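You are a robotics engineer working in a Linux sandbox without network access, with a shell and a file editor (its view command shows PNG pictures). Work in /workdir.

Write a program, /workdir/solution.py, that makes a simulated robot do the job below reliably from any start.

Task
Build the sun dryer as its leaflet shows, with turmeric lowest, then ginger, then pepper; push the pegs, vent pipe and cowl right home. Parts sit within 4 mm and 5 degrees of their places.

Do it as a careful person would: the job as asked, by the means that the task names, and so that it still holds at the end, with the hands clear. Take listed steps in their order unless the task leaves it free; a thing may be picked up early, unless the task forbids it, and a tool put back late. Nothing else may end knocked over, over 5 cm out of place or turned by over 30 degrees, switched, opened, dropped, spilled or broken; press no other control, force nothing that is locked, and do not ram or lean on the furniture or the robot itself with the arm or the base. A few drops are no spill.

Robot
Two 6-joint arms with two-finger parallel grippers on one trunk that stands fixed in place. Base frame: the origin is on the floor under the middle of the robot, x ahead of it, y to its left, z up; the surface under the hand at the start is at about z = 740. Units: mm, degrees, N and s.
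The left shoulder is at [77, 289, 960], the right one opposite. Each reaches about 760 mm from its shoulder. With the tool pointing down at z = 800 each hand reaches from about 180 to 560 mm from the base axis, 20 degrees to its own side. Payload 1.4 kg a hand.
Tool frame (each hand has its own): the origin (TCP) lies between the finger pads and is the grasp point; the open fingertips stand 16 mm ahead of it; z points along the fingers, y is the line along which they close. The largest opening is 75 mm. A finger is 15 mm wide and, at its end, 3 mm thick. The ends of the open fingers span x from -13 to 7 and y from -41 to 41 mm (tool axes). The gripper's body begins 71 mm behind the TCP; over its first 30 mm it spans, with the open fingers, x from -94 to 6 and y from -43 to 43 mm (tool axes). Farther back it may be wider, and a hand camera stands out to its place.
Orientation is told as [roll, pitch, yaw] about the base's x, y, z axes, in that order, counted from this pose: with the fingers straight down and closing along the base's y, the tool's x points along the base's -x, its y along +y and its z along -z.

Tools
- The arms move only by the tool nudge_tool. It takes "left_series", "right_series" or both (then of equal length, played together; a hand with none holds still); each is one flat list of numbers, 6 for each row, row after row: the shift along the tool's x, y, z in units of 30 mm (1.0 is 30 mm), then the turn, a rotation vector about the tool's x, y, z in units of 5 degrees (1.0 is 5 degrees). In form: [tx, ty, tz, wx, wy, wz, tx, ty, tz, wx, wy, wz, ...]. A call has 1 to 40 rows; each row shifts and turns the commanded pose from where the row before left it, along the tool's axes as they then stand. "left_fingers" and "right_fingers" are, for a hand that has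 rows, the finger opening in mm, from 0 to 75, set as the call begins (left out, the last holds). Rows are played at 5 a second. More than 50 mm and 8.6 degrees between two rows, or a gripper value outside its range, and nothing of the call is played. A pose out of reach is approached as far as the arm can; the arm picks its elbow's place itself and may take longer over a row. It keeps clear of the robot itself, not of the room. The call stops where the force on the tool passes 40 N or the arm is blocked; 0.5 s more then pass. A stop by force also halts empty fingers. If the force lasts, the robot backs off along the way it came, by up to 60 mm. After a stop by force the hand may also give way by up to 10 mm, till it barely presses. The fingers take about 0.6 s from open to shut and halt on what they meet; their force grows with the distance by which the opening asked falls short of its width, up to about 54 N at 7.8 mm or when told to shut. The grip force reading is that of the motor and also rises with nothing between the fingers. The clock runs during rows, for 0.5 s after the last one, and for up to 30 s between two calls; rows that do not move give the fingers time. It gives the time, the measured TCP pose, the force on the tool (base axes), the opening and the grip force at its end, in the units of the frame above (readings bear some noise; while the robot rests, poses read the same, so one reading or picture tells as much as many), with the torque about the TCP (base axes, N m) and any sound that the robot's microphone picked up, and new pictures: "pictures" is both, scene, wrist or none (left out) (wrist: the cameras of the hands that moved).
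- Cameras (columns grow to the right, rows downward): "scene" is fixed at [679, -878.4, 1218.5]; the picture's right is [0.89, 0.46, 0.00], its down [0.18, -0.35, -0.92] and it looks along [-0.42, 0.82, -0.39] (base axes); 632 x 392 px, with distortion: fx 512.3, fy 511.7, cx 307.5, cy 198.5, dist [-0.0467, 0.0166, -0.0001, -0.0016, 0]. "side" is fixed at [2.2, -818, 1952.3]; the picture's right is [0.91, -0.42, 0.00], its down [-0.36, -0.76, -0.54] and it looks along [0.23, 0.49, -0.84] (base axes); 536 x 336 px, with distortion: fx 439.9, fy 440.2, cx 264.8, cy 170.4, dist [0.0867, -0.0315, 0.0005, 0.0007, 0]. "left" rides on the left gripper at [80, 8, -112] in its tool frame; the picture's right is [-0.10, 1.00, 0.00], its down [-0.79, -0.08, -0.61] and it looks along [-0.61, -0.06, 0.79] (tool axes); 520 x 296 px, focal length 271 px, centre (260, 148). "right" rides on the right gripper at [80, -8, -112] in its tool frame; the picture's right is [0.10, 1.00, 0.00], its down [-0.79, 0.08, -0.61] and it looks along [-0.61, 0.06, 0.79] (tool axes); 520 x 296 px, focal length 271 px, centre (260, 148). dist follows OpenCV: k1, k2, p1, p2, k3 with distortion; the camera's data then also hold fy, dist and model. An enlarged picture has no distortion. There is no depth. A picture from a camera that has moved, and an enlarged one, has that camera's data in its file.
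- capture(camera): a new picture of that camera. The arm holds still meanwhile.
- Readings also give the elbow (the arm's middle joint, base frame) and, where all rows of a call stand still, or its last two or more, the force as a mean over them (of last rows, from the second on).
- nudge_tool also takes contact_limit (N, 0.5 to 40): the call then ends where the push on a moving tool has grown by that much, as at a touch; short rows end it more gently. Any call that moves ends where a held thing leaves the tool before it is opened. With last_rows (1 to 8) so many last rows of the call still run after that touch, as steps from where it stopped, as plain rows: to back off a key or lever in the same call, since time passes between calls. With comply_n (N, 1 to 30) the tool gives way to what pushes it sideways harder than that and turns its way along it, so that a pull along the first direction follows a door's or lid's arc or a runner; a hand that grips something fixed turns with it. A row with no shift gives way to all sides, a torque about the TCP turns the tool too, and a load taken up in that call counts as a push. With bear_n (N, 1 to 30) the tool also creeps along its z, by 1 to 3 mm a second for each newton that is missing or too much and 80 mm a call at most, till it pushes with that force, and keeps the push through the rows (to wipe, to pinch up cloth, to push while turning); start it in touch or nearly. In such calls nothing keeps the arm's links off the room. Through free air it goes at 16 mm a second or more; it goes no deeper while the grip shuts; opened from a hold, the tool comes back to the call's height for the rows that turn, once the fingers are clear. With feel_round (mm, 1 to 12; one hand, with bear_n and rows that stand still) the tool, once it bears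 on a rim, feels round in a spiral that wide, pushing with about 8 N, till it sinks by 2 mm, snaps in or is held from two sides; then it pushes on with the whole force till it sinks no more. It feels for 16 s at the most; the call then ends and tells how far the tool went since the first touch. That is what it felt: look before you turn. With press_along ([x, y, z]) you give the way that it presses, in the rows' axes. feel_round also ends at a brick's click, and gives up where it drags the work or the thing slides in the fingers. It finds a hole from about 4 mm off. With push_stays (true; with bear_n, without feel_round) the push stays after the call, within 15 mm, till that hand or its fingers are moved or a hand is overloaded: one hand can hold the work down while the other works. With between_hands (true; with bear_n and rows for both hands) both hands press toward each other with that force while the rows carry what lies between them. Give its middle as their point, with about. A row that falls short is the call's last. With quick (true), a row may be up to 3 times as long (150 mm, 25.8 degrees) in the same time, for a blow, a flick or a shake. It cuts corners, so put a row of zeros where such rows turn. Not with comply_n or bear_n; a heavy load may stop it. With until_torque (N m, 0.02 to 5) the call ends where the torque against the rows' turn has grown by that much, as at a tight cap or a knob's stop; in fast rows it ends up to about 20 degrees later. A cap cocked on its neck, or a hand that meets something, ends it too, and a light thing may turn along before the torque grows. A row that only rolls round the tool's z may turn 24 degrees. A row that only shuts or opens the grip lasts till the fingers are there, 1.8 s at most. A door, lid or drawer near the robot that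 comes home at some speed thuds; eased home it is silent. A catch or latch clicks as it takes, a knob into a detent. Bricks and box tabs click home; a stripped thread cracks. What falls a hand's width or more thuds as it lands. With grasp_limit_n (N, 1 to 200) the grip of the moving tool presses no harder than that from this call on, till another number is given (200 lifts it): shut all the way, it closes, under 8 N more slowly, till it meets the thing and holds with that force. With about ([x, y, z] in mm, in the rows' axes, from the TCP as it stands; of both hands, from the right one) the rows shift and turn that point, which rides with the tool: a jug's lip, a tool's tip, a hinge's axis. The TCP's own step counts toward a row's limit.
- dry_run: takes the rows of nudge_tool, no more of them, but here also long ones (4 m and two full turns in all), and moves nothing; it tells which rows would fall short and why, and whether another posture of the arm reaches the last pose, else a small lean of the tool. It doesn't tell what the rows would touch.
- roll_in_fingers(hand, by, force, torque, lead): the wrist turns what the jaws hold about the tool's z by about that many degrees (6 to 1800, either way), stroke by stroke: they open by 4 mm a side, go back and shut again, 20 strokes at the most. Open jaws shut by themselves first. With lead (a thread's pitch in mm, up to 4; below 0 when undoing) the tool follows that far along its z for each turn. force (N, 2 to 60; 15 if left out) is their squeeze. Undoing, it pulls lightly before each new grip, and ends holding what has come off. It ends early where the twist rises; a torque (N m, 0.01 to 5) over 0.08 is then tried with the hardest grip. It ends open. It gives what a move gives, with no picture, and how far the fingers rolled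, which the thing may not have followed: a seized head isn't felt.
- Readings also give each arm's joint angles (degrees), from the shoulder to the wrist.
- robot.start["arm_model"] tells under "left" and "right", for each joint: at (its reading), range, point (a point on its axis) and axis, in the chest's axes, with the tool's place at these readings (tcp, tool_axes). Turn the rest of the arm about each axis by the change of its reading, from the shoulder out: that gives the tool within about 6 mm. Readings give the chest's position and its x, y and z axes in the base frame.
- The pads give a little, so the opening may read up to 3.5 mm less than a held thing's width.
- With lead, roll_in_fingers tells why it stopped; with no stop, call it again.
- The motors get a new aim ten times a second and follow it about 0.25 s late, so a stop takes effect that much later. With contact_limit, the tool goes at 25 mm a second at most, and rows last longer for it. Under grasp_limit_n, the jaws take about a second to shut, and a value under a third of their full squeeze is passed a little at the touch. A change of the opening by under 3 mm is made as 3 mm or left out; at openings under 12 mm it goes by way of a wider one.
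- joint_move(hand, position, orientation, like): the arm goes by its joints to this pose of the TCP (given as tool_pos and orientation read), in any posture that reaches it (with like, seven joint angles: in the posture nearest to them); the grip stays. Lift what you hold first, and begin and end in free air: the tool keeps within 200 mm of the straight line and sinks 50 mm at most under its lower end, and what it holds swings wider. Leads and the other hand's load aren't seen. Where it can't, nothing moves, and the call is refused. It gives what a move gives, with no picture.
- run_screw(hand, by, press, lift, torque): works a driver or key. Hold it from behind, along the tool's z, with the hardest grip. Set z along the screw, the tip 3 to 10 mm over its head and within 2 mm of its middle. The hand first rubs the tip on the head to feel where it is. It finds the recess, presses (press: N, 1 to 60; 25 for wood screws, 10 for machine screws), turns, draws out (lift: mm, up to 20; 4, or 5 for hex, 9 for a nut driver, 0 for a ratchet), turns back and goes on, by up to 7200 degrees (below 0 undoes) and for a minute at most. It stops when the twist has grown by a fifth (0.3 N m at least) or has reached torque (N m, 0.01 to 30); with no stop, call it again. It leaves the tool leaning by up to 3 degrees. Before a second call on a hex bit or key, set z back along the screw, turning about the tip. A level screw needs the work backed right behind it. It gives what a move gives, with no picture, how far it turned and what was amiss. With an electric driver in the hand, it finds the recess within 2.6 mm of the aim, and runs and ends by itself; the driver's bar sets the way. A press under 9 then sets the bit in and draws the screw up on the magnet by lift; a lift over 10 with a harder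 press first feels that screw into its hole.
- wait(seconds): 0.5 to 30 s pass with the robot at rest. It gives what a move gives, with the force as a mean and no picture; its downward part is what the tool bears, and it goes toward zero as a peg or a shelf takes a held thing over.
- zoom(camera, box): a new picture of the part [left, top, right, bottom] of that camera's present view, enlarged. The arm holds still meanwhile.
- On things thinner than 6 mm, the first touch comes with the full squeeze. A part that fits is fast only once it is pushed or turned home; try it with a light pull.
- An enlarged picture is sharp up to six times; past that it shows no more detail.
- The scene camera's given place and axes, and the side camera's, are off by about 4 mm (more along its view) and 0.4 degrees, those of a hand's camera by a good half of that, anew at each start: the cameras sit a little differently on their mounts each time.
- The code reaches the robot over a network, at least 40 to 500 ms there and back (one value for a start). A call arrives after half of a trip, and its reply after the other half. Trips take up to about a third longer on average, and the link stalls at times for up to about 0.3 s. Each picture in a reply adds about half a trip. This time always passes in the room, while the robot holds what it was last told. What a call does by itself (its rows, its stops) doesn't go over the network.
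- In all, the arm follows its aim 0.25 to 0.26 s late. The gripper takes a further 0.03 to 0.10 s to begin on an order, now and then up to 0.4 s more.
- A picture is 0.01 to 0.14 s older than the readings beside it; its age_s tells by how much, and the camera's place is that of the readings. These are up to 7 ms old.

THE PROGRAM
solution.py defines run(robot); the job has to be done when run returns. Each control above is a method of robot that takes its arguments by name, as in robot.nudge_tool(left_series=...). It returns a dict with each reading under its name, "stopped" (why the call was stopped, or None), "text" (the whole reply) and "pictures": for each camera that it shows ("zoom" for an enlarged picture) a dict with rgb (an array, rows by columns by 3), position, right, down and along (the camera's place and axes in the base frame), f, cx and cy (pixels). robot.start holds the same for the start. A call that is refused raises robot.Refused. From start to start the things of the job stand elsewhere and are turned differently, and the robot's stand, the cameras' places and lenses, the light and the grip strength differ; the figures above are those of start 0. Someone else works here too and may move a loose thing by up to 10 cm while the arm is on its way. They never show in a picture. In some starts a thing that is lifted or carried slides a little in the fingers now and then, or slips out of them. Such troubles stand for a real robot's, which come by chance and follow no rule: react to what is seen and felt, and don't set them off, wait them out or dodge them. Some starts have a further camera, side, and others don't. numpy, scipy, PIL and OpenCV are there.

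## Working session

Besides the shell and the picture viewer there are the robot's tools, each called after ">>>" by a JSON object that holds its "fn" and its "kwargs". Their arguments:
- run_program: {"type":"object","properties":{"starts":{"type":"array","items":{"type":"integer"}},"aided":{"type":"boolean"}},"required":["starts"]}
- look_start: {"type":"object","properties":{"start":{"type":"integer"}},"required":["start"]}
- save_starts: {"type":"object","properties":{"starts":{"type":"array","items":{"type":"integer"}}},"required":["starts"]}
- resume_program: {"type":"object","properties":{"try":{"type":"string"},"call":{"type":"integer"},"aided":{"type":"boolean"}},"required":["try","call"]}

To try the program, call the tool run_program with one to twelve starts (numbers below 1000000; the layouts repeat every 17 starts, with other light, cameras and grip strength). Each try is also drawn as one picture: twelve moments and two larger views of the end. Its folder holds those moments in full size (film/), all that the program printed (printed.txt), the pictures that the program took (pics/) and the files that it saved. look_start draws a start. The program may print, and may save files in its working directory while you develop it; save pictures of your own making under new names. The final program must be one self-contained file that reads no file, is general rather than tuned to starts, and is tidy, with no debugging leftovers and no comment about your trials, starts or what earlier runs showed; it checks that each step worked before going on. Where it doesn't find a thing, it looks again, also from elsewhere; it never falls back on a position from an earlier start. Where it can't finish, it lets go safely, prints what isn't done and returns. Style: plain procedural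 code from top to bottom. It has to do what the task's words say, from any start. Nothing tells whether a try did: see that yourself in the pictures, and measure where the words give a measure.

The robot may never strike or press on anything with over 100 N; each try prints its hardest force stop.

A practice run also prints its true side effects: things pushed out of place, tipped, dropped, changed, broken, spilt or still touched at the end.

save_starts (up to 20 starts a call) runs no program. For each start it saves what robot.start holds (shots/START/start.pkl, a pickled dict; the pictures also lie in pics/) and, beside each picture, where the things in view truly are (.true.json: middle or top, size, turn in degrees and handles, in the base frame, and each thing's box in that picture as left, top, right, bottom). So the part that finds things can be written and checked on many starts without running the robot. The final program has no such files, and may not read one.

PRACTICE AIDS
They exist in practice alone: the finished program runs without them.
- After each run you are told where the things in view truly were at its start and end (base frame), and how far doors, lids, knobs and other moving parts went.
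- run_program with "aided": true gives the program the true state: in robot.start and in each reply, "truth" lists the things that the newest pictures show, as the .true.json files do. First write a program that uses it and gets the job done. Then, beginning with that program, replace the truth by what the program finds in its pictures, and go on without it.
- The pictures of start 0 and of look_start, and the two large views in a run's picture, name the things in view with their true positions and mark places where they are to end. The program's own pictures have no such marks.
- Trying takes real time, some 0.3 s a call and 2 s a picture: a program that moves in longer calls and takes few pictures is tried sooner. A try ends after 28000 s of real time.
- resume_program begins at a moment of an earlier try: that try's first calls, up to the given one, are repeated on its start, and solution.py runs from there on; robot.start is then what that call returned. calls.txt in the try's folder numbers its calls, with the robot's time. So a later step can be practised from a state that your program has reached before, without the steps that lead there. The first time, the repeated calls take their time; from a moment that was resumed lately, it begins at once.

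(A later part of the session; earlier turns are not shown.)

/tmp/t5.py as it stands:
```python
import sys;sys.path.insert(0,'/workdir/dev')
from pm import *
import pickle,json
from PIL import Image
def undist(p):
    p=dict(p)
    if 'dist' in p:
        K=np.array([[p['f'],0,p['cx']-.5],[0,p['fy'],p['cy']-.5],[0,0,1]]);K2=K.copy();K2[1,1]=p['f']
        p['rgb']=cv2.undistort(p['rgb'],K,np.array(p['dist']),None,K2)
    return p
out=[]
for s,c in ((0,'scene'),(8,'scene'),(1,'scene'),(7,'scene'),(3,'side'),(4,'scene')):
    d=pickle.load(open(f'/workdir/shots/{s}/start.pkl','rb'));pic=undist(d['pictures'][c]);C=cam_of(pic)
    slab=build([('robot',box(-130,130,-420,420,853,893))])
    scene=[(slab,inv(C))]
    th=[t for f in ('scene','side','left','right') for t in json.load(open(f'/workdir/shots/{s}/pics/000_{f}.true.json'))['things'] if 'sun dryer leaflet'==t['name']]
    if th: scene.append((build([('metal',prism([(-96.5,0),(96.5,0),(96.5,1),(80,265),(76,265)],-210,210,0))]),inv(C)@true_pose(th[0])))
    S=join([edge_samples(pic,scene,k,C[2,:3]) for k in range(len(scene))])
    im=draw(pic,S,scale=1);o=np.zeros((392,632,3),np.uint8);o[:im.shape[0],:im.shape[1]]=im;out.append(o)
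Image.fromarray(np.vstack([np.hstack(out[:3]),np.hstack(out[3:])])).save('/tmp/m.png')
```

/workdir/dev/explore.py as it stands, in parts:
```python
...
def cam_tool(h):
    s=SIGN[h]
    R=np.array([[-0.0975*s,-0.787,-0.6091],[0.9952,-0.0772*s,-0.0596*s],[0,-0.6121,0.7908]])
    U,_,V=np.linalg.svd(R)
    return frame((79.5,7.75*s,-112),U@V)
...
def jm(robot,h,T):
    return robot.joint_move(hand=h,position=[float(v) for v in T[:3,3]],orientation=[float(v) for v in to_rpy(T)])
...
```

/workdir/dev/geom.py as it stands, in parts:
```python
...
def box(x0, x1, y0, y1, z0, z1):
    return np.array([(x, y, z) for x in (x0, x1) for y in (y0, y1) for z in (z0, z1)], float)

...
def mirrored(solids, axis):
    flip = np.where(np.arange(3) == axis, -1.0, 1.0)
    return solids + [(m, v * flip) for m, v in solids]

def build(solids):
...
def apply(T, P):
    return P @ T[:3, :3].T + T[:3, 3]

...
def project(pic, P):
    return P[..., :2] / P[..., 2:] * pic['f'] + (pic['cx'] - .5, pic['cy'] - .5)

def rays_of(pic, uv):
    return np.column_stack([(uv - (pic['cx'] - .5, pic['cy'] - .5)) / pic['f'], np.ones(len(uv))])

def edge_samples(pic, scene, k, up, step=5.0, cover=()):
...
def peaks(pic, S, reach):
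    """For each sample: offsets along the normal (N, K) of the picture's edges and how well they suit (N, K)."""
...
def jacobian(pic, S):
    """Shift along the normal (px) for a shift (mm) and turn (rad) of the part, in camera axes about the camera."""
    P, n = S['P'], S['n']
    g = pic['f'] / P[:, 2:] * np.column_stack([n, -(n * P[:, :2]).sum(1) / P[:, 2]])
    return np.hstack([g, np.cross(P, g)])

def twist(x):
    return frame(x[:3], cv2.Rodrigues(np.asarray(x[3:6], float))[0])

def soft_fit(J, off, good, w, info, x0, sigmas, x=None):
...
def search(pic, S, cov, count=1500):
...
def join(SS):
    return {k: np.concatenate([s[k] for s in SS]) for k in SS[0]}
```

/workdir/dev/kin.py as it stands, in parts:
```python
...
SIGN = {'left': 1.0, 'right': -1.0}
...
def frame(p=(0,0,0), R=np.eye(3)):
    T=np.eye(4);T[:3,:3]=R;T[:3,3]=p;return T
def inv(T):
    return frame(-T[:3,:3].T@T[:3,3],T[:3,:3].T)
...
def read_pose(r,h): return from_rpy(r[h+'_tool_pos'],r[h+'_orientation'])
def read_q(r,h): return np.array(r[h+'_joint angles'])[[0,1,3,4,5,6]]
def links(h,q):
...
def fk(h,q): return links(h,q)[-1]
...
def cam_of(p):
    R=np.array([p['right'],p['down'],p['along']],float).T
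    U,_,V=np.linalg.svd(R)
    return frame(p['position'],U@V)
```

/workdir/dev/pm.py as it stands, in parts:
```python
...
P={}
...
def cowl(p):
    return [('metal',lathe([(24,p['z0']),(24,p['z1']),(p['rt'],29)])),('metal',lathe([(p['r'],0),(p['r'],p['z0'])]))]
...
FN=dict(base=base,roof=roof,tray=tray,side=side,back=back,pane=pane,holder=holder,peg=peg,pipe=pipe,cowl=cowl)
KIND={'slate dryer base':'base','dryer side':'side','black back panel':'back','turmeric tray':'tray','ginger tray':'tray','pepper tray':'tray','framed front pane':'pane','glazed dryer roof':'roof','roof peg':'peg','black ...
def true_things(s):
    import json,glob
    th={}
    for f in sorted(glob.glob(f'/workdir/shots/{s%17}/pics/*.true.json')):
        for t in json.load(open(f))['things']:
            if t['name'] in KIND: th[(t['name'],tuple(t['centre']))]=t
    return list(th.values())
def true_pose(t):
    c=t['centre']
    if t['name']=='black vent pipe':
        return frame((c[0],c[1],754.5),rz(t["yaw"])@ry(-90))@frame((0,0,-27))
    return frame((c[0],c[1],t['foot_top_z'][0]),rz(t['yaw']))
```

View /tmp/m.png

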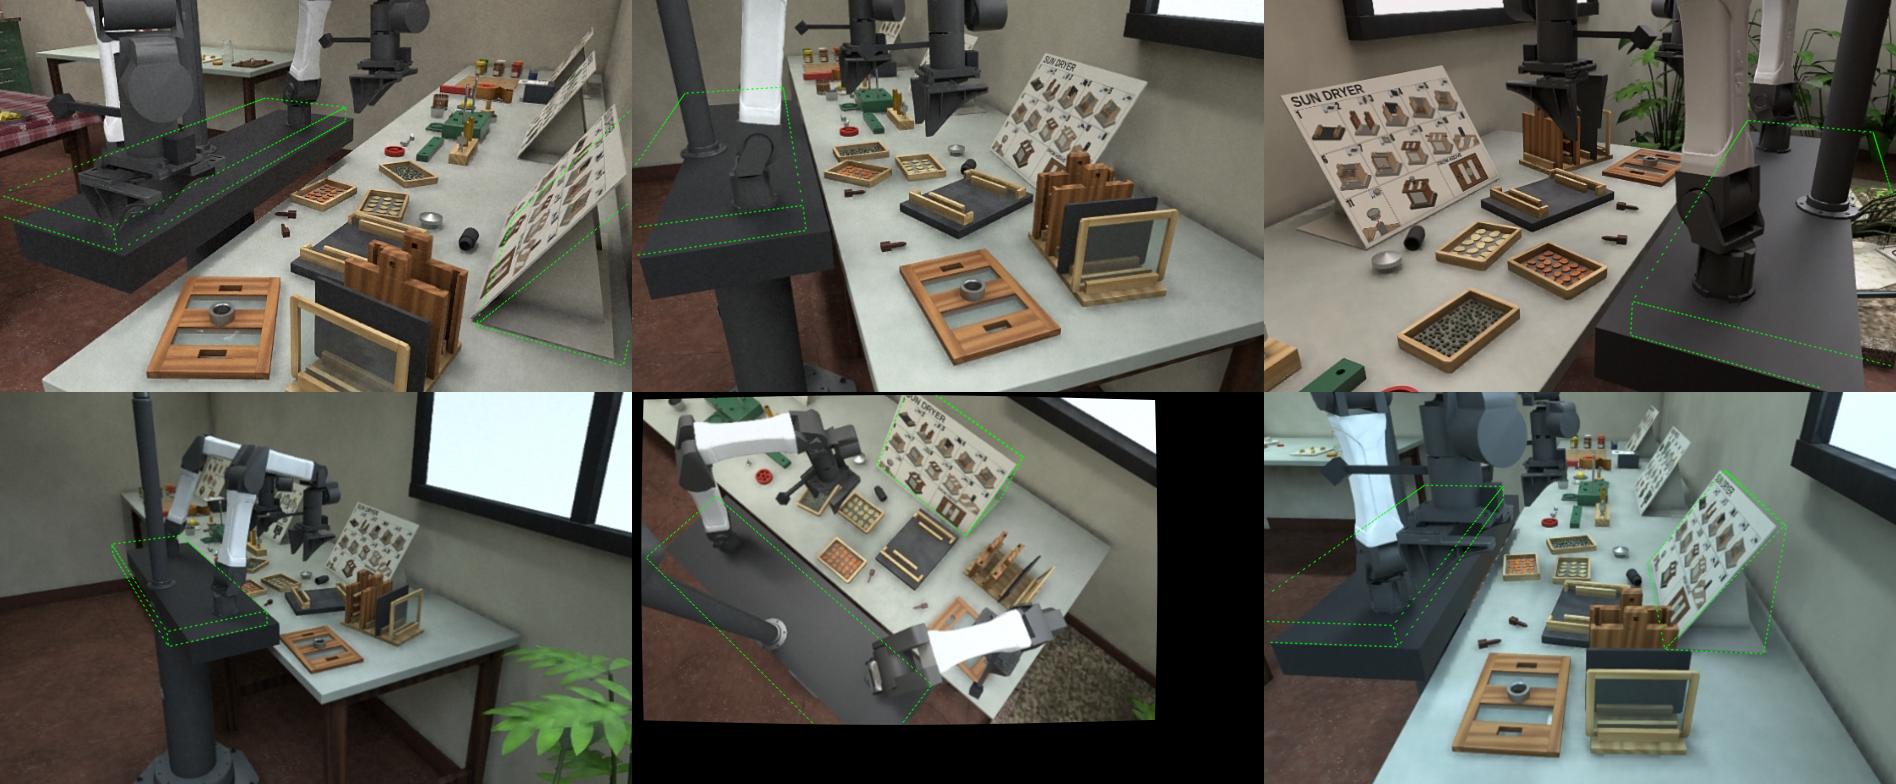

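```bash
cd /workdir; cat > /tmp/t6.py <<'E'
exec(open('/tmp/t5.py').read().split('out=[]')[0])
pics={s:undist(pickle.load(open(f'/workdir/shots/{s}/start.pkl','rb'))['pictures']['scene']) for s in range(17)}
def tri(obs):
    A=0;b=0
    for s,u,v in obs:
        C=cam_of(pics[s]);d=C[:3,:3]@rays_of(pics[s],np.array([[u,v]]))[0];d/=np.linalg.norm(d);M=np.eye(3)-np.outer(d,d);A=A+M;b=b+M@C[:3,3]
    return np.linalg.solve(A,b).round()
print(tri([(0,138,254),(8,198,243),(4,141,254),(7,277,232)]))
print(tri([(0,140,293),(8,198,277),(4,143,287)]))
print(tri([(0,353,116),(1,333,333),(4,246,108)]))
print(tri([(0,15,228),(8,9,269),(4,5,252)]))
def onz(s,u,v,z):
    C=cam_of(pics[s]);d=C[:3,:3]@rays_of(pics[s],np.array([[u,v]]))[0];return (C[:3,3]+d*(z-C[2,3])/d[2]).round()
print('table',onz(0,45,378,740),onz(0,463,68,740),onz(8,243,390,740),onz(8,197,200,740),onz(7,322,308,740),onz(7,519,243,740),onz(4,110,385,740))
E
python3 /tmp/t6.py
```

```text
[ 157. -421.  846.]
[ 147. -418.  779.]
[153. 432. 855.]
[ -81. -430.  846.]
table [ 136. -570.  740.] [  93. 2255.  740.] [ 181. -634.  740.] [191. -78. 740.] [ 170. -648.  740.] [ 866. -627.  740.] [ 139. -571.  740.]
```

```bash
cd /workdir
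cat > solution.py <<'E'
import sys;sys.path.insert(0,'/workdir/dev')
from explore import *
LOG=[]
PTS=np.array([(0,45,16),(0,-45,16),(-94,60,-55),(-94,-60,-55),(100,0,-110),(-44,0,-166),(-110,0,-170),(6,60,-60),(6,-60,-60)])
def safe(h,q):
    T=fk(h,q);P=PTS@T[:3,:3].T+T[:3,3]
    return (P[:,2]>np.where((P[:,1]<-80)&(P[:,0]>350),945,np.where(P[:,0]<220,890,860))).all() and (P[:,0]<540+(P[:,2]-760)*.5).all() and P[:,0].min()>100 and (P[:,1]*SIGN[h]>-200).all()
def go(robot,h,r,q1):
    q0=read_q(r,h);n=int(np.abs(q1-q0).max()/2.5)+3;n=min(n,38)
    s=(1-np.cos(np.linspace(0,np.pi,n+1)))/2
    Ts=[fk(h,q0+(q1-q0)*a) for a in s];rows=[]
    for A,B in zip(Ts,Ts[1:]):
        D=inv(A)@B;rows+=[*(D[:3,3]/30),*(Rotation.from_matrix(D[:3,:3]).as_rotvec(degrees=True)/5)]
    return robot.nudge_tool(**{h+'_series':[float(v) for v in rows]+[0]*12},pictures='wrist')
def run(robot):
    r=robot.start;rng=np.random.default_rng(1)
    things=[t for t in r['truth'] if t['name'] in('slate dryer base','glazed dryer roof','panel holder','ginger tray','turmeric tray','pepper tray')]
    for h,o in(('left','right'),('right','left')):
        r=jm(robot,o,fk(o,[-35,-10,85,70,90,0]))
        n=0
        while n<40:
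            q=np.array([rng.uniform(-30,80),rng.uniform(-30,65),rng.uniform(30,130),rng.uniform(-10,82),rng.uniform(40,140),rng.uniform(-110,110)])
            if not safe(h,q):continue
            C=inv(fk(h,q)@cam_tool(h));k=0
            for t in things:
                c=C@[*t['centre'],1]
                if 150<c[2]<480 and abs(c[0]/c[2])<.6 and -.42<c[1]/c[2]<-.05: k+=1+(t['name'][-1]!='y')
            if k<2: continue
            q0=read_q(r,h)
            if np.abs(q-q0).max()>110 or not all(safe(h,q0+(q-q0)*a) for a in np.linspace(.1,1,12)):continue
            try: r=go(robot,h,r,q)
            except robot.Refused as e: print('ref',e);continue
            if r['stopped']: print(r['stopped'])
            LOG.append(dict(h=h,q0=q0,qc=q,r={k:v for k,v in r.items() if k!='pictures'},pic=r['pictures'][h]));n+=1
    pickle.dump(LOG,open('cal.pkl','wb'))
E
```

```text
(no output)
```

>>> {"fn": "run_program", "kwargs": {"starts": [0,3,10], "aided": true}}

```text
start 0: the program ran to its end; ended at 528 s after 82 calls; force stops 0; side effects: none; picture: runs/009_start0/film.png
truly, at the start (base frame, mm): slate dryer base middle [401.0, -89.0, 760.0], turned -98.0 degrees; dryer side middle [540.0, -285.0, 832.0], turned -101.0 degrees; dryer side middle [530.0, -334.0, 832.0], turned 79.0 degrees; black back panel middle [518.0, -398.0, 814.0], turned -11.0 degrees; turmeric tray middle [212.0, 137.0, 749.0], turned -102.0 degrees; ginger tray middle [360.0, 134.0, 749.0], turned -81.0 degrees; pepper tray middle [348.0, 360.0, 749.0], turned -43.0 degrees; framed front pane middle [509.0, -447.0, 814.0], turned -11.0 degrees; glazed dryer roof middle [281.0, -374.0, 754.0], turned -64.0 degrees; roof peg middle [216.0, -66.0, 747.0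], turned 131.0 degrees; roof peg middle [183.0, -1.0, 747.0], turned -157.0 degrees; black vent pipe middle [563.0, 43.0, 754.0], turned -92.0 degrees; vent cowl middle [476.0, 101.0, 754.0], turned -147.0 degrees; panel holder middle [525.0, -363.0, 756.0], turned -101.0 degrees; sun dryer leaflet middle [711.0, 12.0, 873.0], turned -90.0 degrees
truly, at the end (base frame, mm): slate dryer base middle [401.0, -89.0, 760.0], turned -98.0 degrees; dryer side middle [540.0, -285.0, 832.0], turned -101.0 degrees; dryer side middle [530.0, -334.0, 832.0], turned 79.0 degrees; black back panel middle [518.0, -398.0, 814.0], turned -11.0 degrees; turmeric tray middle [212.0, 137.0, 749.0], turned -102.0 degrees; ginger tray middle [360.0, 134.0, 749.0], turned -81.0 degrees; pepper tray middle [348.0, 360.0, 749.0], turned -43.0 degrees; framed front pane middle [509.0, -447.0, 814.0], turned -11.0 degrees; glazed dryer roof middle [281.0, -374.0, 754.0], turned -64.0 degrees; roof peg middle [216.0, -66.0, 747.0], turned 131.0 degrees; roof peg middle [183.0, -1.0, 747.0], turned -157.0 degrees; black vent pipe middle [563.0, 43.0, 754.0], turned -92.0 degrees; vent cowl middle [476.0, 101.0, 754.0], turned -147.0 degrees; panel holder middle [525.0, -363.0, 756.0], turned -101.0 degrees; press spindle middle [445.0, 545.0, 785.0], turned -90.0 degrees; red handwheel middle [260.0, 525.0, 748.0], turned -90.0 degrees

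start 3: the program ran to its end; ended at 509 s after 82 calls; force stops 0; side effects: none; picture: runs/009_start3/film.png
truly, at the start (base frame, mm): slate dryer base middle [453.0, -126.0, 760.0], turned 0.0 degrees; dryer side middle [553.0, -325.0, 832.0], turned -92.0 degrees; dryer side middle [551.0, -375.0, 832.0], turned 88.0 degrees; black back panel middle [549.0, -440.0, 814.0], turned -2.0 degrees; turmeric tray middle [259.0, 39.0, 749.0], turned -89.0 degrees; ginger tray middle [429.0, 110.0, 749.0], turned -89.0 degrees; pepper tray middle [384.0, 272.0, 749.0], turned 12.0 degrees; framed front pane middle [547.0, -490.0, 814.0], turned -2.0 degrees; glazed dryer roof middle [320.0, -436.0, 754.0], turned -95.0 degrees; roof peg middle [278.0, -70.0, 747.0], turned -161.0 degrees; roof peg middle [304.0, -257.0, 747.0], turned 142.0 degrees; black vent pipe middle [528.0, 105.0, 754.0], turned 70.0 degrees; vent cowl middle [589.0, 261.0, 754.0], turned -1.0 degrees; panel holder middle [550.0, -405.0, 756.0], turned -92.0 degrees; sun dryer leaflet middle [694.0, -19.0, 873.0], turned -93.0 degrees; red handwheel middle [310.0, 475.0, 748.0], turned -90.0 degrees
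truly, at the end (base frame, mm): slate dryer base middle [453.0, -126.0, 760.0], turned 0.0 degrees; dryer side middle [553.0, -325.0, 832.0], turned -92.0 degrees; dryer side middle [551.0, -375.0, 832.0], turned 88.0 degrees; black back panel middle [549.0, -440.0, 814.0], turned -2.0 degrees; turmeric tray middle [259.0, 39.0, 749.0], turned -89.0 degrees; ginger tray middle [429.0, 110.0, 749.0], turned -89.0 degrees; pepper tray middle [384.0, 272.0, 749.0], turned 12.0 degrees; framed front pane middle [547.0, -490.0, 814.0], turned -2.0 degrees; glazed dryer roof middle [320.0, -436.0, 754.0], turned -95.0 degrees; roof peg middle [278.0, -70.0, 747.0], turned -161.0 degrees; roof peg middle [304.0, -257.0, 747.0], turned 142.0 degrees; black vent pipe middle [528.0, 105.0, 754.0], turned 70.0 degrees; vent cowl middle [589.0, 261.0, 754.0], turned -1.0 degrees; panel holder middle [550.0, -405.0, 756.0], turned -92.0 degrees; red handwheel middle [310.0, 475.0, 748.0], turned -90.0 degrees; press spindle middle [495.0, 495.0, 785.0], turned -90.0 degrees

start 10: the program ran to its end; ended at 534 s after 82 calls; force stops 0; side effects: none; picture: runs/009_start10/film.png
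truly, at the start (base frame, mm): slate dryer base middle [467.0, -3.0, 760.0], turned 24.0 degrees; dryer side middle [571.0, -191.0, 832.0], turned -80.0 degrees; dryer side middle [579.0, -240.0, 832.0], turned 100.0 degrees; black back panel middle [591.0, -304.0, 814.0], turned 10.0 degrees; turmeric tray middle [289.0, 273.0, 749.0], turned 171.0 degrees; ginger tray middle [453.0, 269.0, 749.0], turned -91.0 degrees; pepper tray middle [521.0, 457.0, 749.0], turned 135.0 degrees; framed front pane middle [599.0, -353.0, 814.0], turned 10.0 degrees; glazed dryer roof middle [300.0, -329.0, 754.0], turned 94.0 degrees; roof peg middle [332.0, 165.0, 747.0], turned 99.0 degrees; roof peg middle [260.0, 59.0, 747.0], turned -168.0 degrees; black vent pipe middle [576.0, 185.0, 754.0], turned -75.0 degrees; vent cowl middle [568.0, 308.0, 754.0], turned 57.0 degrees; panel holder middle [585.0, -270.0, 756.0], turned -80.0 degrees
truly, at the end (base frame, mm): slate dryer base middle [467.0, -3.0, 760.0], turned 24.0 degrees; dryer side middle [571.0, -191.0, 832.0], turned -80.0 degrees; dryer side middle [579.0, -240.0, 832.0], turned 100.0 degrees; black back panel middle [591.0, -304.0, 814.0], turned 10.0 degrees; turmeric tray middle [289.0, 273.0, 749.0], turned 171.0 degrees; ginger tray middle [453.0, 269.0, 749.0], turned -91.0 degrees; pepper tray middle [521.0, 457.0, 749.0], turned 135.0 degrees; framed front pane middle [599.0, -353.0, 814.0], turned 10.0 degrees; glazed dryer roof middle [300.0, -329.0, 754.0], turned 94.0 degrees; roof peg middle [332.0, 165.0, 747.0], turned 99.0 degrees; roof peg middle [260.0, 59.0, 747.0], turned -168.0 degrees; black vent pipe middle [576.0, 185.0, 754.0], turned -75.0 degrees; vent cowl middle [568.0, 308.0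, 754.0], turned 57.0 degrees; panel holder middle [585.0, -270.0, 756.0], turned -80.0 degrees; sun dryer leaflet middle [742.0, 79.0, 873.0], turned -90.0 degrees; red handwheel middle [310.0, 625.0, 748.0], turned -90.0 degrees
```

```bash
ls /workdir/runs
```

```text
002_start1
003_start0
004_start1
005_start0
006_start15
006_start6
006_start8
007_start15
007_start6
008_start0
009_start0
009_start10
009_start3
```

```bash
cd /workdir; for s in 0 3 10; do stat -c '%y %n' runs/009_start$s/pics/000_left.png runs/009_start$s/solution.py runs/009_start$s/cal.pkl; done
python3 - <<'E'
import re
s=open('/workdir/dev/pm.py').read()
new=dict(base="h=20,c=2.4,cz=4,o0=88.5,o1=98,oy=79,i0=62,i1=71.5,iy=48,e0=70.6,e1=79,ex=72",
roof="t=12,m0=71.2,m1=88.8,my=18.8,fy=62,w0=22,w1=62,r=19,ri=14",tray="w=6.6,we=8,c=7,cx=3,f=3",
side="t=16,h=125,g=9,g0=54.2,g1=61.8,ty=18,tz=4.5,tcx=3,tcy=3,hy=4,hz0=140,hz1=148,r1=30,r2=62,r3=94,ry=52,rt=5,rc=6,rcz=3",
pane="c=3,cz=4,b=3,bz=4,w=12,wb=12,wt=12",holder="x1=-85,x2=-25,x3=35,x4=85,gs=9,gp=4,w=8,y=60",peg="hl=18,s=3.4,sz=3.4,c=7,e=1.6,ez=1.6",
pipe="R=14.6,r=11.7,l=14.6,c=1.5,cz=2",cowl="z0=13,z1=20.7,rt=2,r=18.5")
for k,v in new.items(): s=re.sub(r"P\['%s'\]=dict\(.*\)"%k,"P['%s']=dict(%s)"%(k,v),s)
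s+='''
def finger(gap):
    g=gap/2
    return mirrored([('robot',np.array([(x,g+y,z) for z,x0,t in ((16,-5,3),(-37,-45,20),(-59,-45,27)) for x in (x0,7) for y in (0,t)],float)),
      ('robot',np.array([(x,g+y,z) for x,z in ((-45,-37),(-93,-54),(-93,-59),(-45,-59)) for y in (0,27)],float))],1)+[('robot',box(-96,8,-70,70,-90,-59))]
'''
open('/workdir/dev/pm.py','w').write(s)
E
cat > /tmp/t7.py <<'E'
import sys;sys.path.insert(0,'/workdir/dev')
from pm import *
from explore import cam_tool
import pickle,time
M={k:build(FN[k](P[k])) for k in FN};F=build(finger(77))
for s in (0,3,10):
  L=pickle.load(open(f'/workdir/runs/009_start{s}/cal.pkl','rb'));th=true_things(s);out=[]
  for i,e in enumerate(L):
    pic=e['pic'];C=cam_of(pic);cover=[(F,inv(cam_tool(e['h'])))]
    cov=np.diag(np.array([10,10,10,.05,.05,.05])**2)
    for it in range(3):
        scene=[(M[KIND[t['name']]],inv(C)@true_pose(t)) for t in th]
        S=join([edge_samples(pic,scene,k,C[2,:3],3,cover) for k in range(len(scene))])
        if it==0: x,sc=search(pic,S,cov)
        else:
            off,good=peaks(pic,S,5);x,H,ok=soft_fit(jacobian(pic,S),off,good,S['span'],np.linalg.inv(cov),np.zeros(6),np.geomspace(2,.7,8))
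        C=C@inv(twist(x))
    meas=[]
    scene=[(M[KIND[t['name']]],inv(C)@true_pose(t)) for t in th]
    for k,t in enumerate(th):
        if KIND[t['name']] not in('base','roof','tray','holder','side','pane','back'): continue
        S=edge_samples(pic,scene,k,C[2,:3],3,cover)
        if len(S['P'])<40: continue
        off,good=peaks(pic,S,3);J=jacobian(pic,S)
        r=off-0;p=good*np.exp(-.5*(r/.9)**2);tot=p.sum(1)
        if (tot>.3).mean()<.5: continue
        j=p.argmax(1);tg=off[np.arange(len(j)),j];keep=p.max(1)>.25
        meas.append((k,apply(inv(scene[k][1]),S['P'])[keep],S['n'][keep],((S['uv']*S['n']).sum(1)+tg)[keep],S['span'][keep]))
    out.append(dict(h=e['h'],q0=e['q0'],qc=e['qc'],r=e['r'],C0=cam_of(pic),C=C,sc=sc,ok=(ok>.3).mean(),meas=meas,H=H))
  print(s,np.sort([o['ok'] for o in out]).round(2)[:12],np.median([o['ok'] for o in out]))
  pickle.dump(out,open(f'/tmp/cal{s}.pkl','wb'))
E
time python3 /tmp/t7.py
```

```text
1970-01-01 00:00:00.000000000 +0000 runs/009_start0/pics/000_left.png
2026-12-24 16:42:20.522822052 +0000 runs/009_start0/solution.py
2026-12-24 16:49:10.226400095 +0000 runs/009_start0/cal.pkl
1970-01-01 00:00:00.000000000 +0000 runs/009_start3/pics/000_left.png
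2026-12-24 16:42:19.875572240 +0000 runs/009_start3/solution.py
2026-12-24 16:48:54.166399508 +0000 runs/009_start3/cal.pkl
1970-01-01 00:00:00.000000000 +0000 runs/009_start10/pics/000_left.png
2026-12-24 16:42:26.299425977 +0000 runs/009_start10/solution.py
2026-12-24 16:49:11.358400136 +0000 runs/009_start10/cal.pkl
0 [0.81 0.83 0.84 0.84 0.84 0.84 0.85 0.85 0.85 0.85 0.86 0.86] 0.8961155287450873
3 [0.85 0.87 0.87 0.88 0.88 0.88 0.88 0.88 0.89 0.89 0.89 0.89] 0.9234479056006762
10 [0.83 0.84 0.85 0.85 0.85 0.85 0.86 0.86 0.86 0.86 0.86 0.86] 0.902782493674746
real	1m27.582s
user	1m55.157s
sys	0m2.151s
```

```bash
cd /workdir; cat > /tmp/t8.py <<'E'
import sys;sys.path.insert(0,'/workdir/dev')
from pm import *
import pickle
pic=dict(f=271.1,cx=260,cy=148)
for s in (0,3,10):
    D=pickle.load(open(f'/tmp/cal{s}.pkl','rb'));th=true_things(s);O=[true_pose(t) for t in th];O0=[o.copy() for o in O];n=len(th)
    dO=np.zeros((n,6))
    for it in range(5):
        N=6*(n+len(D));A=np.zeros((N,N));b=np.zeros(N);res=[]
        for k in range(n):
            w=1/np.array([.3,.3,.1,.001,.001,.005])**2
            A[6*k:6*k+6,6*k:6*k+6]+=np.diag(w);b[6*k:6*k+6]-=w*dO[k]
        for i,d in enumerate(D):
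            ci=slice(6*(n+i),6*(n+i)+6);A[ci,ci]+=np.eye(6)*1e-3
            for k,X,nn,tg,w in d['meas']:
                T=inv(d['C'])@O[k];Pc=apply(T,X);r=tg-(project(pic,Pc)*nn).sum(1)
                J=jacobian(pic,dict(P=Pc,n=nn));g=J[:,:3]@T[:3,:3];Jo=np.hstack([g,np.cross(X,g)])
                wt=w/(1+(r/.4)**2)/1.0**2;res.append(r)
                JJ=np.hstack([Jo,-J]);idx=np.r_[6*k:6*k+6,6*(n+i):6*(n+i)+6]
                A[np.ix_(idx,idx)]+=(JJ.T*wt)@JJ;b[idx]+=JJ.T@(wt*r)
        x=np.linalg.solve(A,b)
        for k in range(n): O[k]=O[k]@twist(x[6*k:6*k+6]);dO[k]+=x[6*k:6*k+6]
        for i,d in enumerate(D): d['C']=d['C']@twist(x[6*(n+i):6*(n+i)+6]);d['H']=A[6*(n+i):6*(n+i)+6,6*(n+i):6*(n+i)+6]
    r=np.concatenate(res);print(s,'rms',np.median(abs(r))*1.48, 'cam sd',np.median([np.sqrt(np.diag(np.linalg.inv(d['H']))) for d in D],0)*[1,1,1,57,57,57])
    for k in range(n):
        if dO[k].any() and s==0: print(th[k]['name'],(dO[k]*[1,1,1,57,57,57]).round(2))
    for d in D: del d['meas']
    pickle.dump(D,open(f'/tmp/calb{s}.pkl','wb'))
E
python3 /tmp/t8.py
cat > /tmp/t9.py <<'E'
import sys;sys.path.insert(0,'/workdir/dev')
from pm import *
from explore import cam_tool
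import pickle
np.set_printoptions(precision=2,suppress=True,linewidth=170)
def log(T): return np.r_[T[:3,3],Rotation.from_matrix(T[:3,:3]).as_rotvec(degrees=True)]
def tw(x): return twist(np.r_[x[:3],np.radians(x[3:])])
def axes(h,q):
    T1,T2,T3,T4,T5,T6=links(h,q);s=SIGN[h]
    return [(T1[:3,3],-s*T1[:3,2]),(T2[:3,3],T2[:3,1]),(T3[:3,3],T3[:3,1]),(T4[:3,3],T4[:3,1]),(T5[:3,3],s*T5[:3,2]),(T5[:3,3],-s*T6[:3,2])]
def torque(h,q):
    T1,T2,T3,T4,T5,T6=links(h,q)
    ms=[(1,1.5,apply(T2,np.array([0,0,140.]))),(2,1.0,apply(T3,np.array([120,0,55.]))),(3,.45,apply(T4,np.array([60,0,30.]))),(4,.4,apply(T6,np.array([-44,0,-150.]))),(5,.7,apply(T6,np.array([-40,0,-85.])))]
    return np.array([sum(np.cross(c-p,[0,0,-9.81*m])@a/1000 for k,m,c in ms if k>=j) for j,(p,a) in enumerate(axes(h,q))])
def colsof(d,feat):
    h=d['h'];q=read_q(d['r'],h);T=read_pose(d['r'],h);R=T[:3,:3];ax=axes(h,q);tq=torque(h,q)
    Jq=np.array([np.r_[R.T@np.cross(a,T[:3,3]-p)*np.pi/180,R.T@a] for p,a in ax]).T
    out={}
    out['off']=Jq
    out['flex']=(Jq*tq)[:,1:5]
    out['sgn']=(Jq*np.tanh(tq/.05))[:,3:]
    out['dir']=Jq*np.sign(q-d['q0'])
    out['gain']=Jq*(q-[30,20,80,50,90,0])/57.3
    out['sin']=np.hstack([Jq*np.sin(np.radians(q)),Jq*np.cos(np.radians(q))])
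    out['eye']=np.eye(6)
    out['base']=np.array([np.r_[R.T@a,0,0,0] for a in np.eye(3)]+[np.r_[R.T@np.cross(a,T[:3,3]-[60,300*SIGN[h],960])*np.pi/180,R.T@a] for a in np.eye(3)[:2]]).T
    L=links(h,q)
    out['len']=np.array([np.r_[R.T@a,0,0,0] for a in (L[0][:3,0],L[0][:3,1],L[1][:3,2],L[2][:3,0],L[3][:3,0])]).T
    return [out[f] for f in feat]
if __name__=='__main__':
 for feat in (['off','eye'],['off','eye','flex'],['off','eye','flex','dir'],['off','eye','flex','sgn'],['off','eye','flex','gain'],['off','eye','flex','base','len'],['off','eye','flex','sgn','dir','gain','base','len']):
  print(feat)
  for s in (0,3,10):
    D=pickle.load(open(f'/tmp/calb{s}.pkl','rb'))
    for h in('left','right'):
        E=[d for d in D if d['h']==h]
        y=np.array([log(inv(read_pose(d['r'],h))@d['C']@inv(inv(read_pose(d['r'],h))@d['C0'] if 0 else cam_tool(h))) for d in E])
        A=np.array([np.hstack(colsof(d,feat)) for d in E]);W=np.array([1,1,1,4,4,4.])
        a=(A*W[:,None]).reshape(-1,A.shape[2]);x=np.linalg.solve(a.T@a+np.eye(a.shape[1])*.02,a.T@(y*W).ravel())
        res=y-A@x
        print('  ',s,h,'raw',np.sqrt((y**2).mean(0)) if len(feat)==2 else '','res',res.std(0),x[12:] if len(feat)<6 else '')
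E
python3 /tmp/t9.py
```

```text
0 rms 0.31190611439164284 cam sd [0.55725653 0.60965989 0.3007288  0.080406   0.07250425 0.04458276]
slate dryer base [ 0.24 -0.25  0.07 -0.11  0.01  0.46]
dryer side [0.2  0.13 0.19 0.   0.01 0.05]
dryer side [-0.26 -0.52  0.14  0.02 -0.02  0.15]
black back panel [ 0.55 -0.14 -0.11 -0.02  0.01  0.11]
turmeric tray [-0.59 -1.2   0.02  0.04 -0.02  0.27]
ginger tray [-0.29  0.22 -0.07 -0.06  0.01 -0.2 ]
pepper tray [-0.57  0.84 -0.03 -0.03 -0.01  0.17]
framed front pane [-0.15 -0.35 -0.04  0.01  0.01  0.13]
glazed dryer roof [ 0.02 -0.01 -0.08  0.06  0.05 -0.17]
panel holder [ 0.74  0.3  -0.09  0.   -0.07  0.1 ]
3 rms 0.27035622346189486 cam sd [0.49618878 0.5721204  0.26160535 0.07292469 0.06249334 0.03793882]
10 rms 0.3466516054357251 cam sd [0.51900539 0.59999476 0.28037259 0.07469606 0.06783449 0.0387973 ]
['off', 'eye']
   0 left raw [6.47 5.03 4.03 2.07 1.88 1.67] res [2.97 2.8  3.07 0.57 0.62 0.34] []
   0 right raw [2.37 1.58 2.02 0.98 0.98 2.  ] res [1.2  1.45 1.48 0.32 0.26 0.16] []
   3 left raw [7.24 6.74 4.26 2.31 2.3  1.86] res [2.32 3.04 2.56 0.39 0.47 0.27] []
   3 right raw [ 9.32  9.89 13.36  4.37  3.23  3.61] res [6.31 5.4  4.37 0.42 0.38 0.19] []
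   10 left raw [4.11 3.57 5.3  1.12 0.96 1.63] res [1.97 2.28 3.11 0.41 0.35 0.32] []
   10 right raw [2.42 4.35 1.49 1.06 0.66 1.06] res [1.43 1.7  0.93 0.33 0.21 0.26] []
['off', 'eye', 'flex']
   0 left raw  res [2.53 2.15 2.77 0.54 0.59 0.38] [ 0.15 -0.11  0.16  1.01]
   0 right raw  res [1.21 1.3  0.99 0.27 0.27 0.14] [ 0.07 -0.16  0.35  0.36]
   3 left raw  res [1.77 2.41 1.83 0.4  0.44 0.21] [ 0.17 -0.29  0.23  1.  ]
   3 right raw  res [6.15 4.99 3.39 0.54 0.45 0.29] [-0.14  0.6   0.19  0.66]
   10 left raw  res [1.85 1.98 2.36 0.37 0.36 0.27] [ 0.14 -0.05  0.38  0.42]
   10 right raw  res [1.53 1.62 0.92 0.28 0.21 0.23] [ 0.    0.04  0.31 -0.45]
['off', 'eye', 'flex', 'dir']
   0 left raw  res [2.55 2.1  2.7  0.54 0.59 0.39] [ 0.16 -0.12  0.19  0.88  0.08 -0.04 -0.02  0.02 -0.   -0.04]
   0 right raw  res [1.22 1.28 0.99 0.26 0.27 0.13] [ 0.08 -0.17  0.34  0.42 -0.02 -0.01  0.01 -0.04  0.01 -0.01]
   3 left raw  res [1.74 2.37 1.81 0.4  0.44 0.21] [ 0.17 -0.32  0.25  1.15  0.02 -0.08 -0.07 -0.02  0.09 -0.01]
   3 right raw  res [5.56 4.31 3.09 0.58 0.39 0.45] [-0.16  0.55  0.45  0.65 -0.49  0.1   0.08  0.13 -0.03 -0.16]
   10 left raw  res [1.83 1.9  2.36 0.35 0.36 0.26] [ 0.17 -0.18  0.43  0.42  0.01 -0.12  0.03 -0.02  0.02 -0.13]
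   10 right raw  res [1.25 1.32 0.79 0.28 0.19 0.27] [ 0.01 -0.06  0.27 -0.41 -0.18 -0.06 -0.04 -0.1  -0.05 -0.04]
['off', 'eye', 'flex', 'sgn']
   0 left raw  res [2.52 2.15 2.77 0.54 0.59 0.38] [ 0.15 -0.12  0.06  0.64  0.15  0.11 -0.1 ]
   0 right raw  res [1.16 1.29 0.98 0.26 0.28 0.14] [ 0.07 -0.15  0.23  0.14  0.19  0.06  0.12]
   3 left raw  res [1.78 2.34 1.82 0.41 0.42 0.21] [ 0.16 -0.29  0.02  0.69  0.37  0.09  0.21]
   3 right raw  res [6.13 4.99 3.39 0.55 0.43 0.29] [-0.14  0.59  0.19 -0.18  0.12  0.25 -0.31]
   10 left raw  res [1.79 1.91 2.37 0.38 0.36 0.26] [ 0.14 -0.09  0.16  0.57  0.27 -0.06  0.38]
   10 right raw  res [1.45 1.59 0.92 0.27 0.21 0.21] [ 0.    0.01  0.32 -1.66  0.03  0.32  0.35]
['off', 'eye', 'flex', 'gain']
   0 left raw  res [2.3  2.05 2.31 0.52 0.55 0.34] [ 1.18 -0.78  0.57 -0.31  0.72 -8.18 -0.08  0.33 -0.39 -0.01]
   0 right raw  res [0.93 1.04 0.91 0.25 0.3  0.17] [ 0.49 -0.54  0.46 -1.76  0.3  -3.29  0.06 -0.16 -1.12 -0.01]
   3 left raw  res [1.37 1.89 1.76 0.44 0.43 0.32] [ 0.32 -0.38  0.24  1.78  0.68 -1.3  -0.2  -0.09  0.59  0.01]
   3 right raw  res [2.98 3.23 2.48 0.56 0.44 0.82] [ 0.19 -0.06  0.55 -4.58 -2.33 -2.59  0.32 -0.24 -2.99  0.02]
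   10 left raw  res [1.28 1.59 1.8  0.4  0.41 0.29] [ 0.79 -0.64  1.   -0.64  0.59 -5.1   0.12  0.6  -0.44 -0.04]
   10 right raw  res [1.21 1.31 0.85 0.28 0.2  0.28] [ 0.25 -0.34  0.33 -1.43 -0.33 -2.07 -0.   -0.32 -0.65 -0.12]
['off', 'eye', 'flex', 'base', 'len']
   0 left raw  res [0.69 0.63 0.74 0.11 0.15 0.12] [  0.03   0.08   0.37   1.   -13.1   -0.47   2.13   0.13  -0.86  -2.61   0.5    0.81   0.41  -0.28]
   0 right raw  res [0.76 0.75 0.55 0.1  0.12 0.12] [ 0.04  0.04  0.47  1.08 -2.88 -1.24  1.54  0.14 -0.88 -0.75  0.07  0.89 -0.27  1.82]
   3 left raw  res [0.57 0.61 0.44 0.09 0.09 0.14] [  0.04  -0.03   0.42   0.64 -12.89   3.83   2.77   0.24  -0.21  -0.4    0.08   0.81   0.49  -0.69]
   3 right raw  res [0.68 0.62 0.51 0.13 0.14 0.13] [ 0.04  0.08  0.43  0.71 23.08  3.51 -5.49 -0.42 -0.37 -1.34 -0.96  0.33 -0.43  1.18]
   10 left raw  res [0.64 0.8  0.6  0.1  0.1  0.15] [ 0.04  0.15  0.26  0.7  -7.98  2.39 -0.58  0.19 -1.02 -2.02 -0.1   0.81  0.61  0.68]
   10 right raw  res [0.73 0.53 0.43 0.1  0.1  0.12] [ 0.04 -0.03  0.51  0.71  5.53 -1.31  0.06  0.08 -0.81 -0.99 -0.32  0.29  0.47  2.21]
['off', 'eye', 'flex', 'sgn', 'dir', 'gain', 'base', 'len']
   0 left raw  res [0.52 0.55 0.68 0.09 0.13 0.07] 
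   0 right raw  res [0.53 0.58 0.49 0.1  0.1  0.07] 
   3 left raw  res [0.36 0.43 0.37 0.06 0.06 0.05] 
   3 right raw  res [0.46 0.46 0.47 0.11 0.12 0.08] 
   10 left raw  res [0.4  0.55 0.45 0.1  0.09 0.08] 
   10 right raw  res [0.37 0.39 0.33 0.07 0.08 0.07] 
```

```bash
cd /workdir; cat > /tmp/t10.py <<'E'
exec(open('/tmp/t9.py').read().split("if __name__")[0])
DD={(s,h):[d for d in pickle.load(open(f'/tmp/calb{s}.pkl','rb')) if d['h']==h] for s in(0,3,10) for h in('left','right')}
for (s,h),E in DD.items():
    a=np.array([log(inv(fk(h,read_q(d['r'],h)))@read_pose(d['r'],h)) for d in E]);b=np.array([log(inv(fk(h,read_q(d['r'],h)))@d['C0']@inv(cam_tool(h))) for d in E])
    c=np.array([read_q(d['r'],h)-d['qc'] for d in E])
    print(s,h,'tool-fk',a.mean(0)[:3],a.std(0),'cam-fk',b.mean(0)[:3],b.std(0),np.std([d['r']['chest position'] for d in E],0))
PR=dict(off=[2]*6,eye=[2,2,2,.3,.3,.3],flex=[.1,.15,.5,.8],sgn=[.2]*3,dir=[.1]*6,gain=[.3]*6,base=[15,15,10,.7,.7],len=[1]*5)
for src in ('tool','fk','cam'):
  for feat in (['off','eye','flex','base','len'],['off','eye','flex','base','len','dir'],['off','eye','flex','base','len','sgn'],['off','eye','flex','base','len','dir','sgn'],['off','eye','flex','base','len','dir','sgn','gain'],['off','eye','flex','base','dir','sgn']):
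    out=[];X=[]
    for (s,h),E in DD.items():
        get={'tool':lambda d:read_pose(d['r'],h),'fk':lambda d:fk(h,read_q(d['r'],h)),'cam':lambda d:d['C0']@inv(cam_tool(h))}[src]
        # nonlinear: offsets and base applied exactly
        sd=np.concatenate([PR[f] for f in feat]);x=np.zeros(len(sd))
        for it in range(3):
            Y=[];A=[];Ws=[]
            for d in E:
                q=read_q(d['r'],h);bi=16
                B=frame((60,300*SIGN[h],960))@tw(np.r_[x[bi:bi+5],0])@frame((-60,-300*SIGN[h],-960))
                T=B@fk(h,q+x[:6])@inv(fk(h,q))@get(d)
                a=np.hstack(colsof(d,feat));x2=x.copy();x2[:6]=0;x2[bi:bi+5]=0
                Y.append(log(inv(T)@d['C']@inv(cam_tool(h)))-a@x2);A.append(a)
                Ct=cam_tool(h);Ad=np.zeros((6,6));Ad[:3,:3]=Ct[:3,:3];Ad[3:,3:]=Ct[:3,:3]*57.3;Ad[:3,3:]=np.cross(Ct[:3,3],Ct[:3,:3].T).T
                cov=Ad@np.linalg.inv(d['H'])@Ad.T+np.diag([.25,.25,.25,.04,.04,.04])**2;Ws.append(np.linalg.inv(cov))
            H=sum(a.T@W@a for a,W in zip(A,Ws))+np.diag(1/sd**2);x=x+np.linalg.solve(H,sum(a.T@W@y for a,W,y in zip(A,Ws,Y))-x/sd**2)
        out.append((np.mean([y@W@y for y,W in zip(Y,Ws)]),*np.std(Y,0)));X.append(x)
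    print(src,feat[4:],np.mean(out,0))
    if src=='cam' and len(feat)==7:
        k=0
        for f in feat: print(f);print(np.array(X)[:,k:k+len(PR[f])]);k+=len(PR[f])
E
python3 /tmp/t10.py
```

```text
0 left tool-fk [-0.05  0.01  0.01] [0.24 0.22 0.25 0.05 0.05 0.06] cam-fk [-0.07 -0.15  0.48] [0.51 0.34 0.29 0.06 0.06 0.05] [0. 0. 0.]
0 right tool-fk [-0.01  0.06 -0.06] [0.2  0.2  0.22 0.05 0.06 0.06] cam-fk [-0.3  -0.23 -0.04] [0.6  0.64 0.35 0.05 0.06 0.05] [0. 0. 0.]
3 left tool-fk [-0.01 -0.03  0.06] [0.23 0.25 0.23 0.04 0.04 0.06] cam-fk [-0.24  0.15  0.46] [0.31 0.4  0.22 0.05 0.05 0.05] [0. 0. 0.]
3 right tool-fk [0.03 0.01 0.  ] [0.27 0.21 0.23 0.05 0.05 0.05] cam-fk [-0.2   0.08  0.  ] [0.5  0.53 0.32 0.05 0.05 0.04] [0. 0. 0.]
10 left tool-fk [0.05 0.   0.05] [0.24 0.24 0.2  0.06 0.05 0.05] cam-fk [ 0.52 -0.23  0.22] [0.63 0.71 0.29 0.08 0.07 0.06] [0. 0. 0.]
10 right tool-fk [0.03 0.04 0.06] [0.22 0.29 0.22 0.05 0.05 0.05] cam-fk [ 0.33 -0.56 -0.28] [0.67 0.6  0.39 0.08 0.06 0.05] [0. 0. 0.]
tool ['len'] [21.2   0.69  0.7   0.57  0.11  0.12  0.13]
tool ['len', 'dir'] [8.45 0.5  0.59 0.48 0.09 0.11 0.08]
tool ['len', 'sgn'] [18.94  0.67  0.68  0.57  0.11  0.12  0.13]
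tool ['len', 'dir', 'sgn'] [6.57 0.48 0.56 0.49 0.09 0.1  0.07]
tool ['len', 'dir', 'sgn', 'gain'] [6.29 0.47 0.55 0.49 0.09 0.1  0.07]
tool ['dir', 'sgn'] [6.97 0.49 0.58 0.51 0.09 0.1  0.07]
fk ['len'] [24.28  0.7   0.73  0.61  0.11  0.12  0.13]
fk ['len', 'dir'] [11.15  0.53  0.61  0.52  0.1   0.11  0.08]
fk ['len', 'sgn'] [21.57  0.68  0.7   0.61  0.11  0.12  0.13]
fk ['len', 'dir', 'sgn'] [8.88 0.51 0.58 0.52 0.09 0.11 0.08]
fk ['len', 'dir', 'sgn', 'gain'] [8.48 0.51 0.57 0.52 0.09 0.11 0.08]
fk ['dir', 'sgn'] [9.35 0.52 0.6  0.55 0.1  0.11 0.08]
cam ['len'] [21.19  0.7   0.71  0.57  0.11  0.12  0.13]
cam ['len', 'dir'] [8.14 0.52 0.57 0.48 0.09 0.11 0.07]
cam ['len', 'sgn'] [19.03  0.67  0.69  0.57  0.1   0.11  0.12]
cam ['len', 'dir', 'sgn'] [6.28 0.49 0.55 0.48 0.09 0.1  0.07]
off
[[ 0.18  0.3   0.12 -3.22  0.53 -0.29]
 [ 0.35  0.3  -0.3  -0.83  1.05  2.27]
 [-0.58 -0.3   0.22 -3.05 -2.45 -1.27]
 [ 0.33 -0.13 -0.77  6.03  1.09 -1.56]
 [-0.34  0.46 -0.3  -1.72 -0.72  1.44]
 [ 0.31 -0.01  0.4   0.91  0.44  1.23]]
eye
[[ 0.48  1.22  0.77 -0.16  0.02 -0.03]
 [-2.08 -1.52  1.01  0.    0.03  0.09]
 [-1.41 -0.52  2.23  0.12  0.    0.09]
 [-0.94  0.66  4.35 -0.23  0.28 -0.07]
 [ 1.86  0.18 -1.61 -0.1   0.08 -0.04]
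 [-0.13 -1.61 -2.55  0.12 -0.13  0.08]]
flex
[[ 0.03 -0.03  0.32  0.6 ]
 [ 0.04  0.05  0.27  0.58]
 [ 0.05 -0.05  0.3   0.37]
 [ 0.04  0.04  0.31  0.41]
 [ 0.05  0.03  0.31  0.4 ]
 [ 0.05 -0.02  0.37  0.45]]
base
[[-13.89   1.21   2.67   0.27  -0.76]
 [ -4.41  -0.92  -0.06   0.16  -0.83]
 [-13.75   5.08   2.26   0.2   -0.24]
 [ 21.89   2.32  -6.94  -0.34  -0.43]
 [ -8.18   2.43   0.78   0.15  -1.1 ]
 [  5.19  -1.14  -1.13   0.06  -0.92]]
len
[[ 0.03  0.14  0.09  0.07  0.1 ]
 [-0.08  0.25  0.34  0.27  0.57]
 [ 0.93 -0.38  0.74  0.2  -0.  ]
 [-0.06  0.1   0.2   0.25  0.69]
 [ 0.19 -0.55  0.34  0.01  0.59]
 [ 0.29  0.1   0.41  0.31  1.28]]
dir
[[-0.15 -0.02 -0.01 -0.01 -0.02 -0.03]
 [-0.12 -0.02  0.   -0.02 -0.01 -0.02]
 [-0.13 -0.04 -0.01 -0.01 -0.02 -0.02]
 [-0.13  0.    0.01 -0.01 -0.03 -0.03]
 [-0.15 -0.01  0.01 -0.01 -0.02 -0.03]
 [-0.11 -0.03 -0.01 -0.03 -0.01 -0.02]]
sgn
[[ 0.12  0.08 -0.05]
 [ 0.14  0.08 -0.02]
 [ 0.13  0.09  0.17]
 [ 0.1   0.07  0.02]
 [ 0.13  0.11  0.07]
 [ 0.14  0.1   0.12]]
cam ['len', 'dir', 'sgn', 'gain'] [5.99 0.48 0.54 0.48 0.08 0.1  0.06]
cam ['dir', 'sgn'] [6.65 0.5  0.57 0.51 0.09 0.1  0.06]
```

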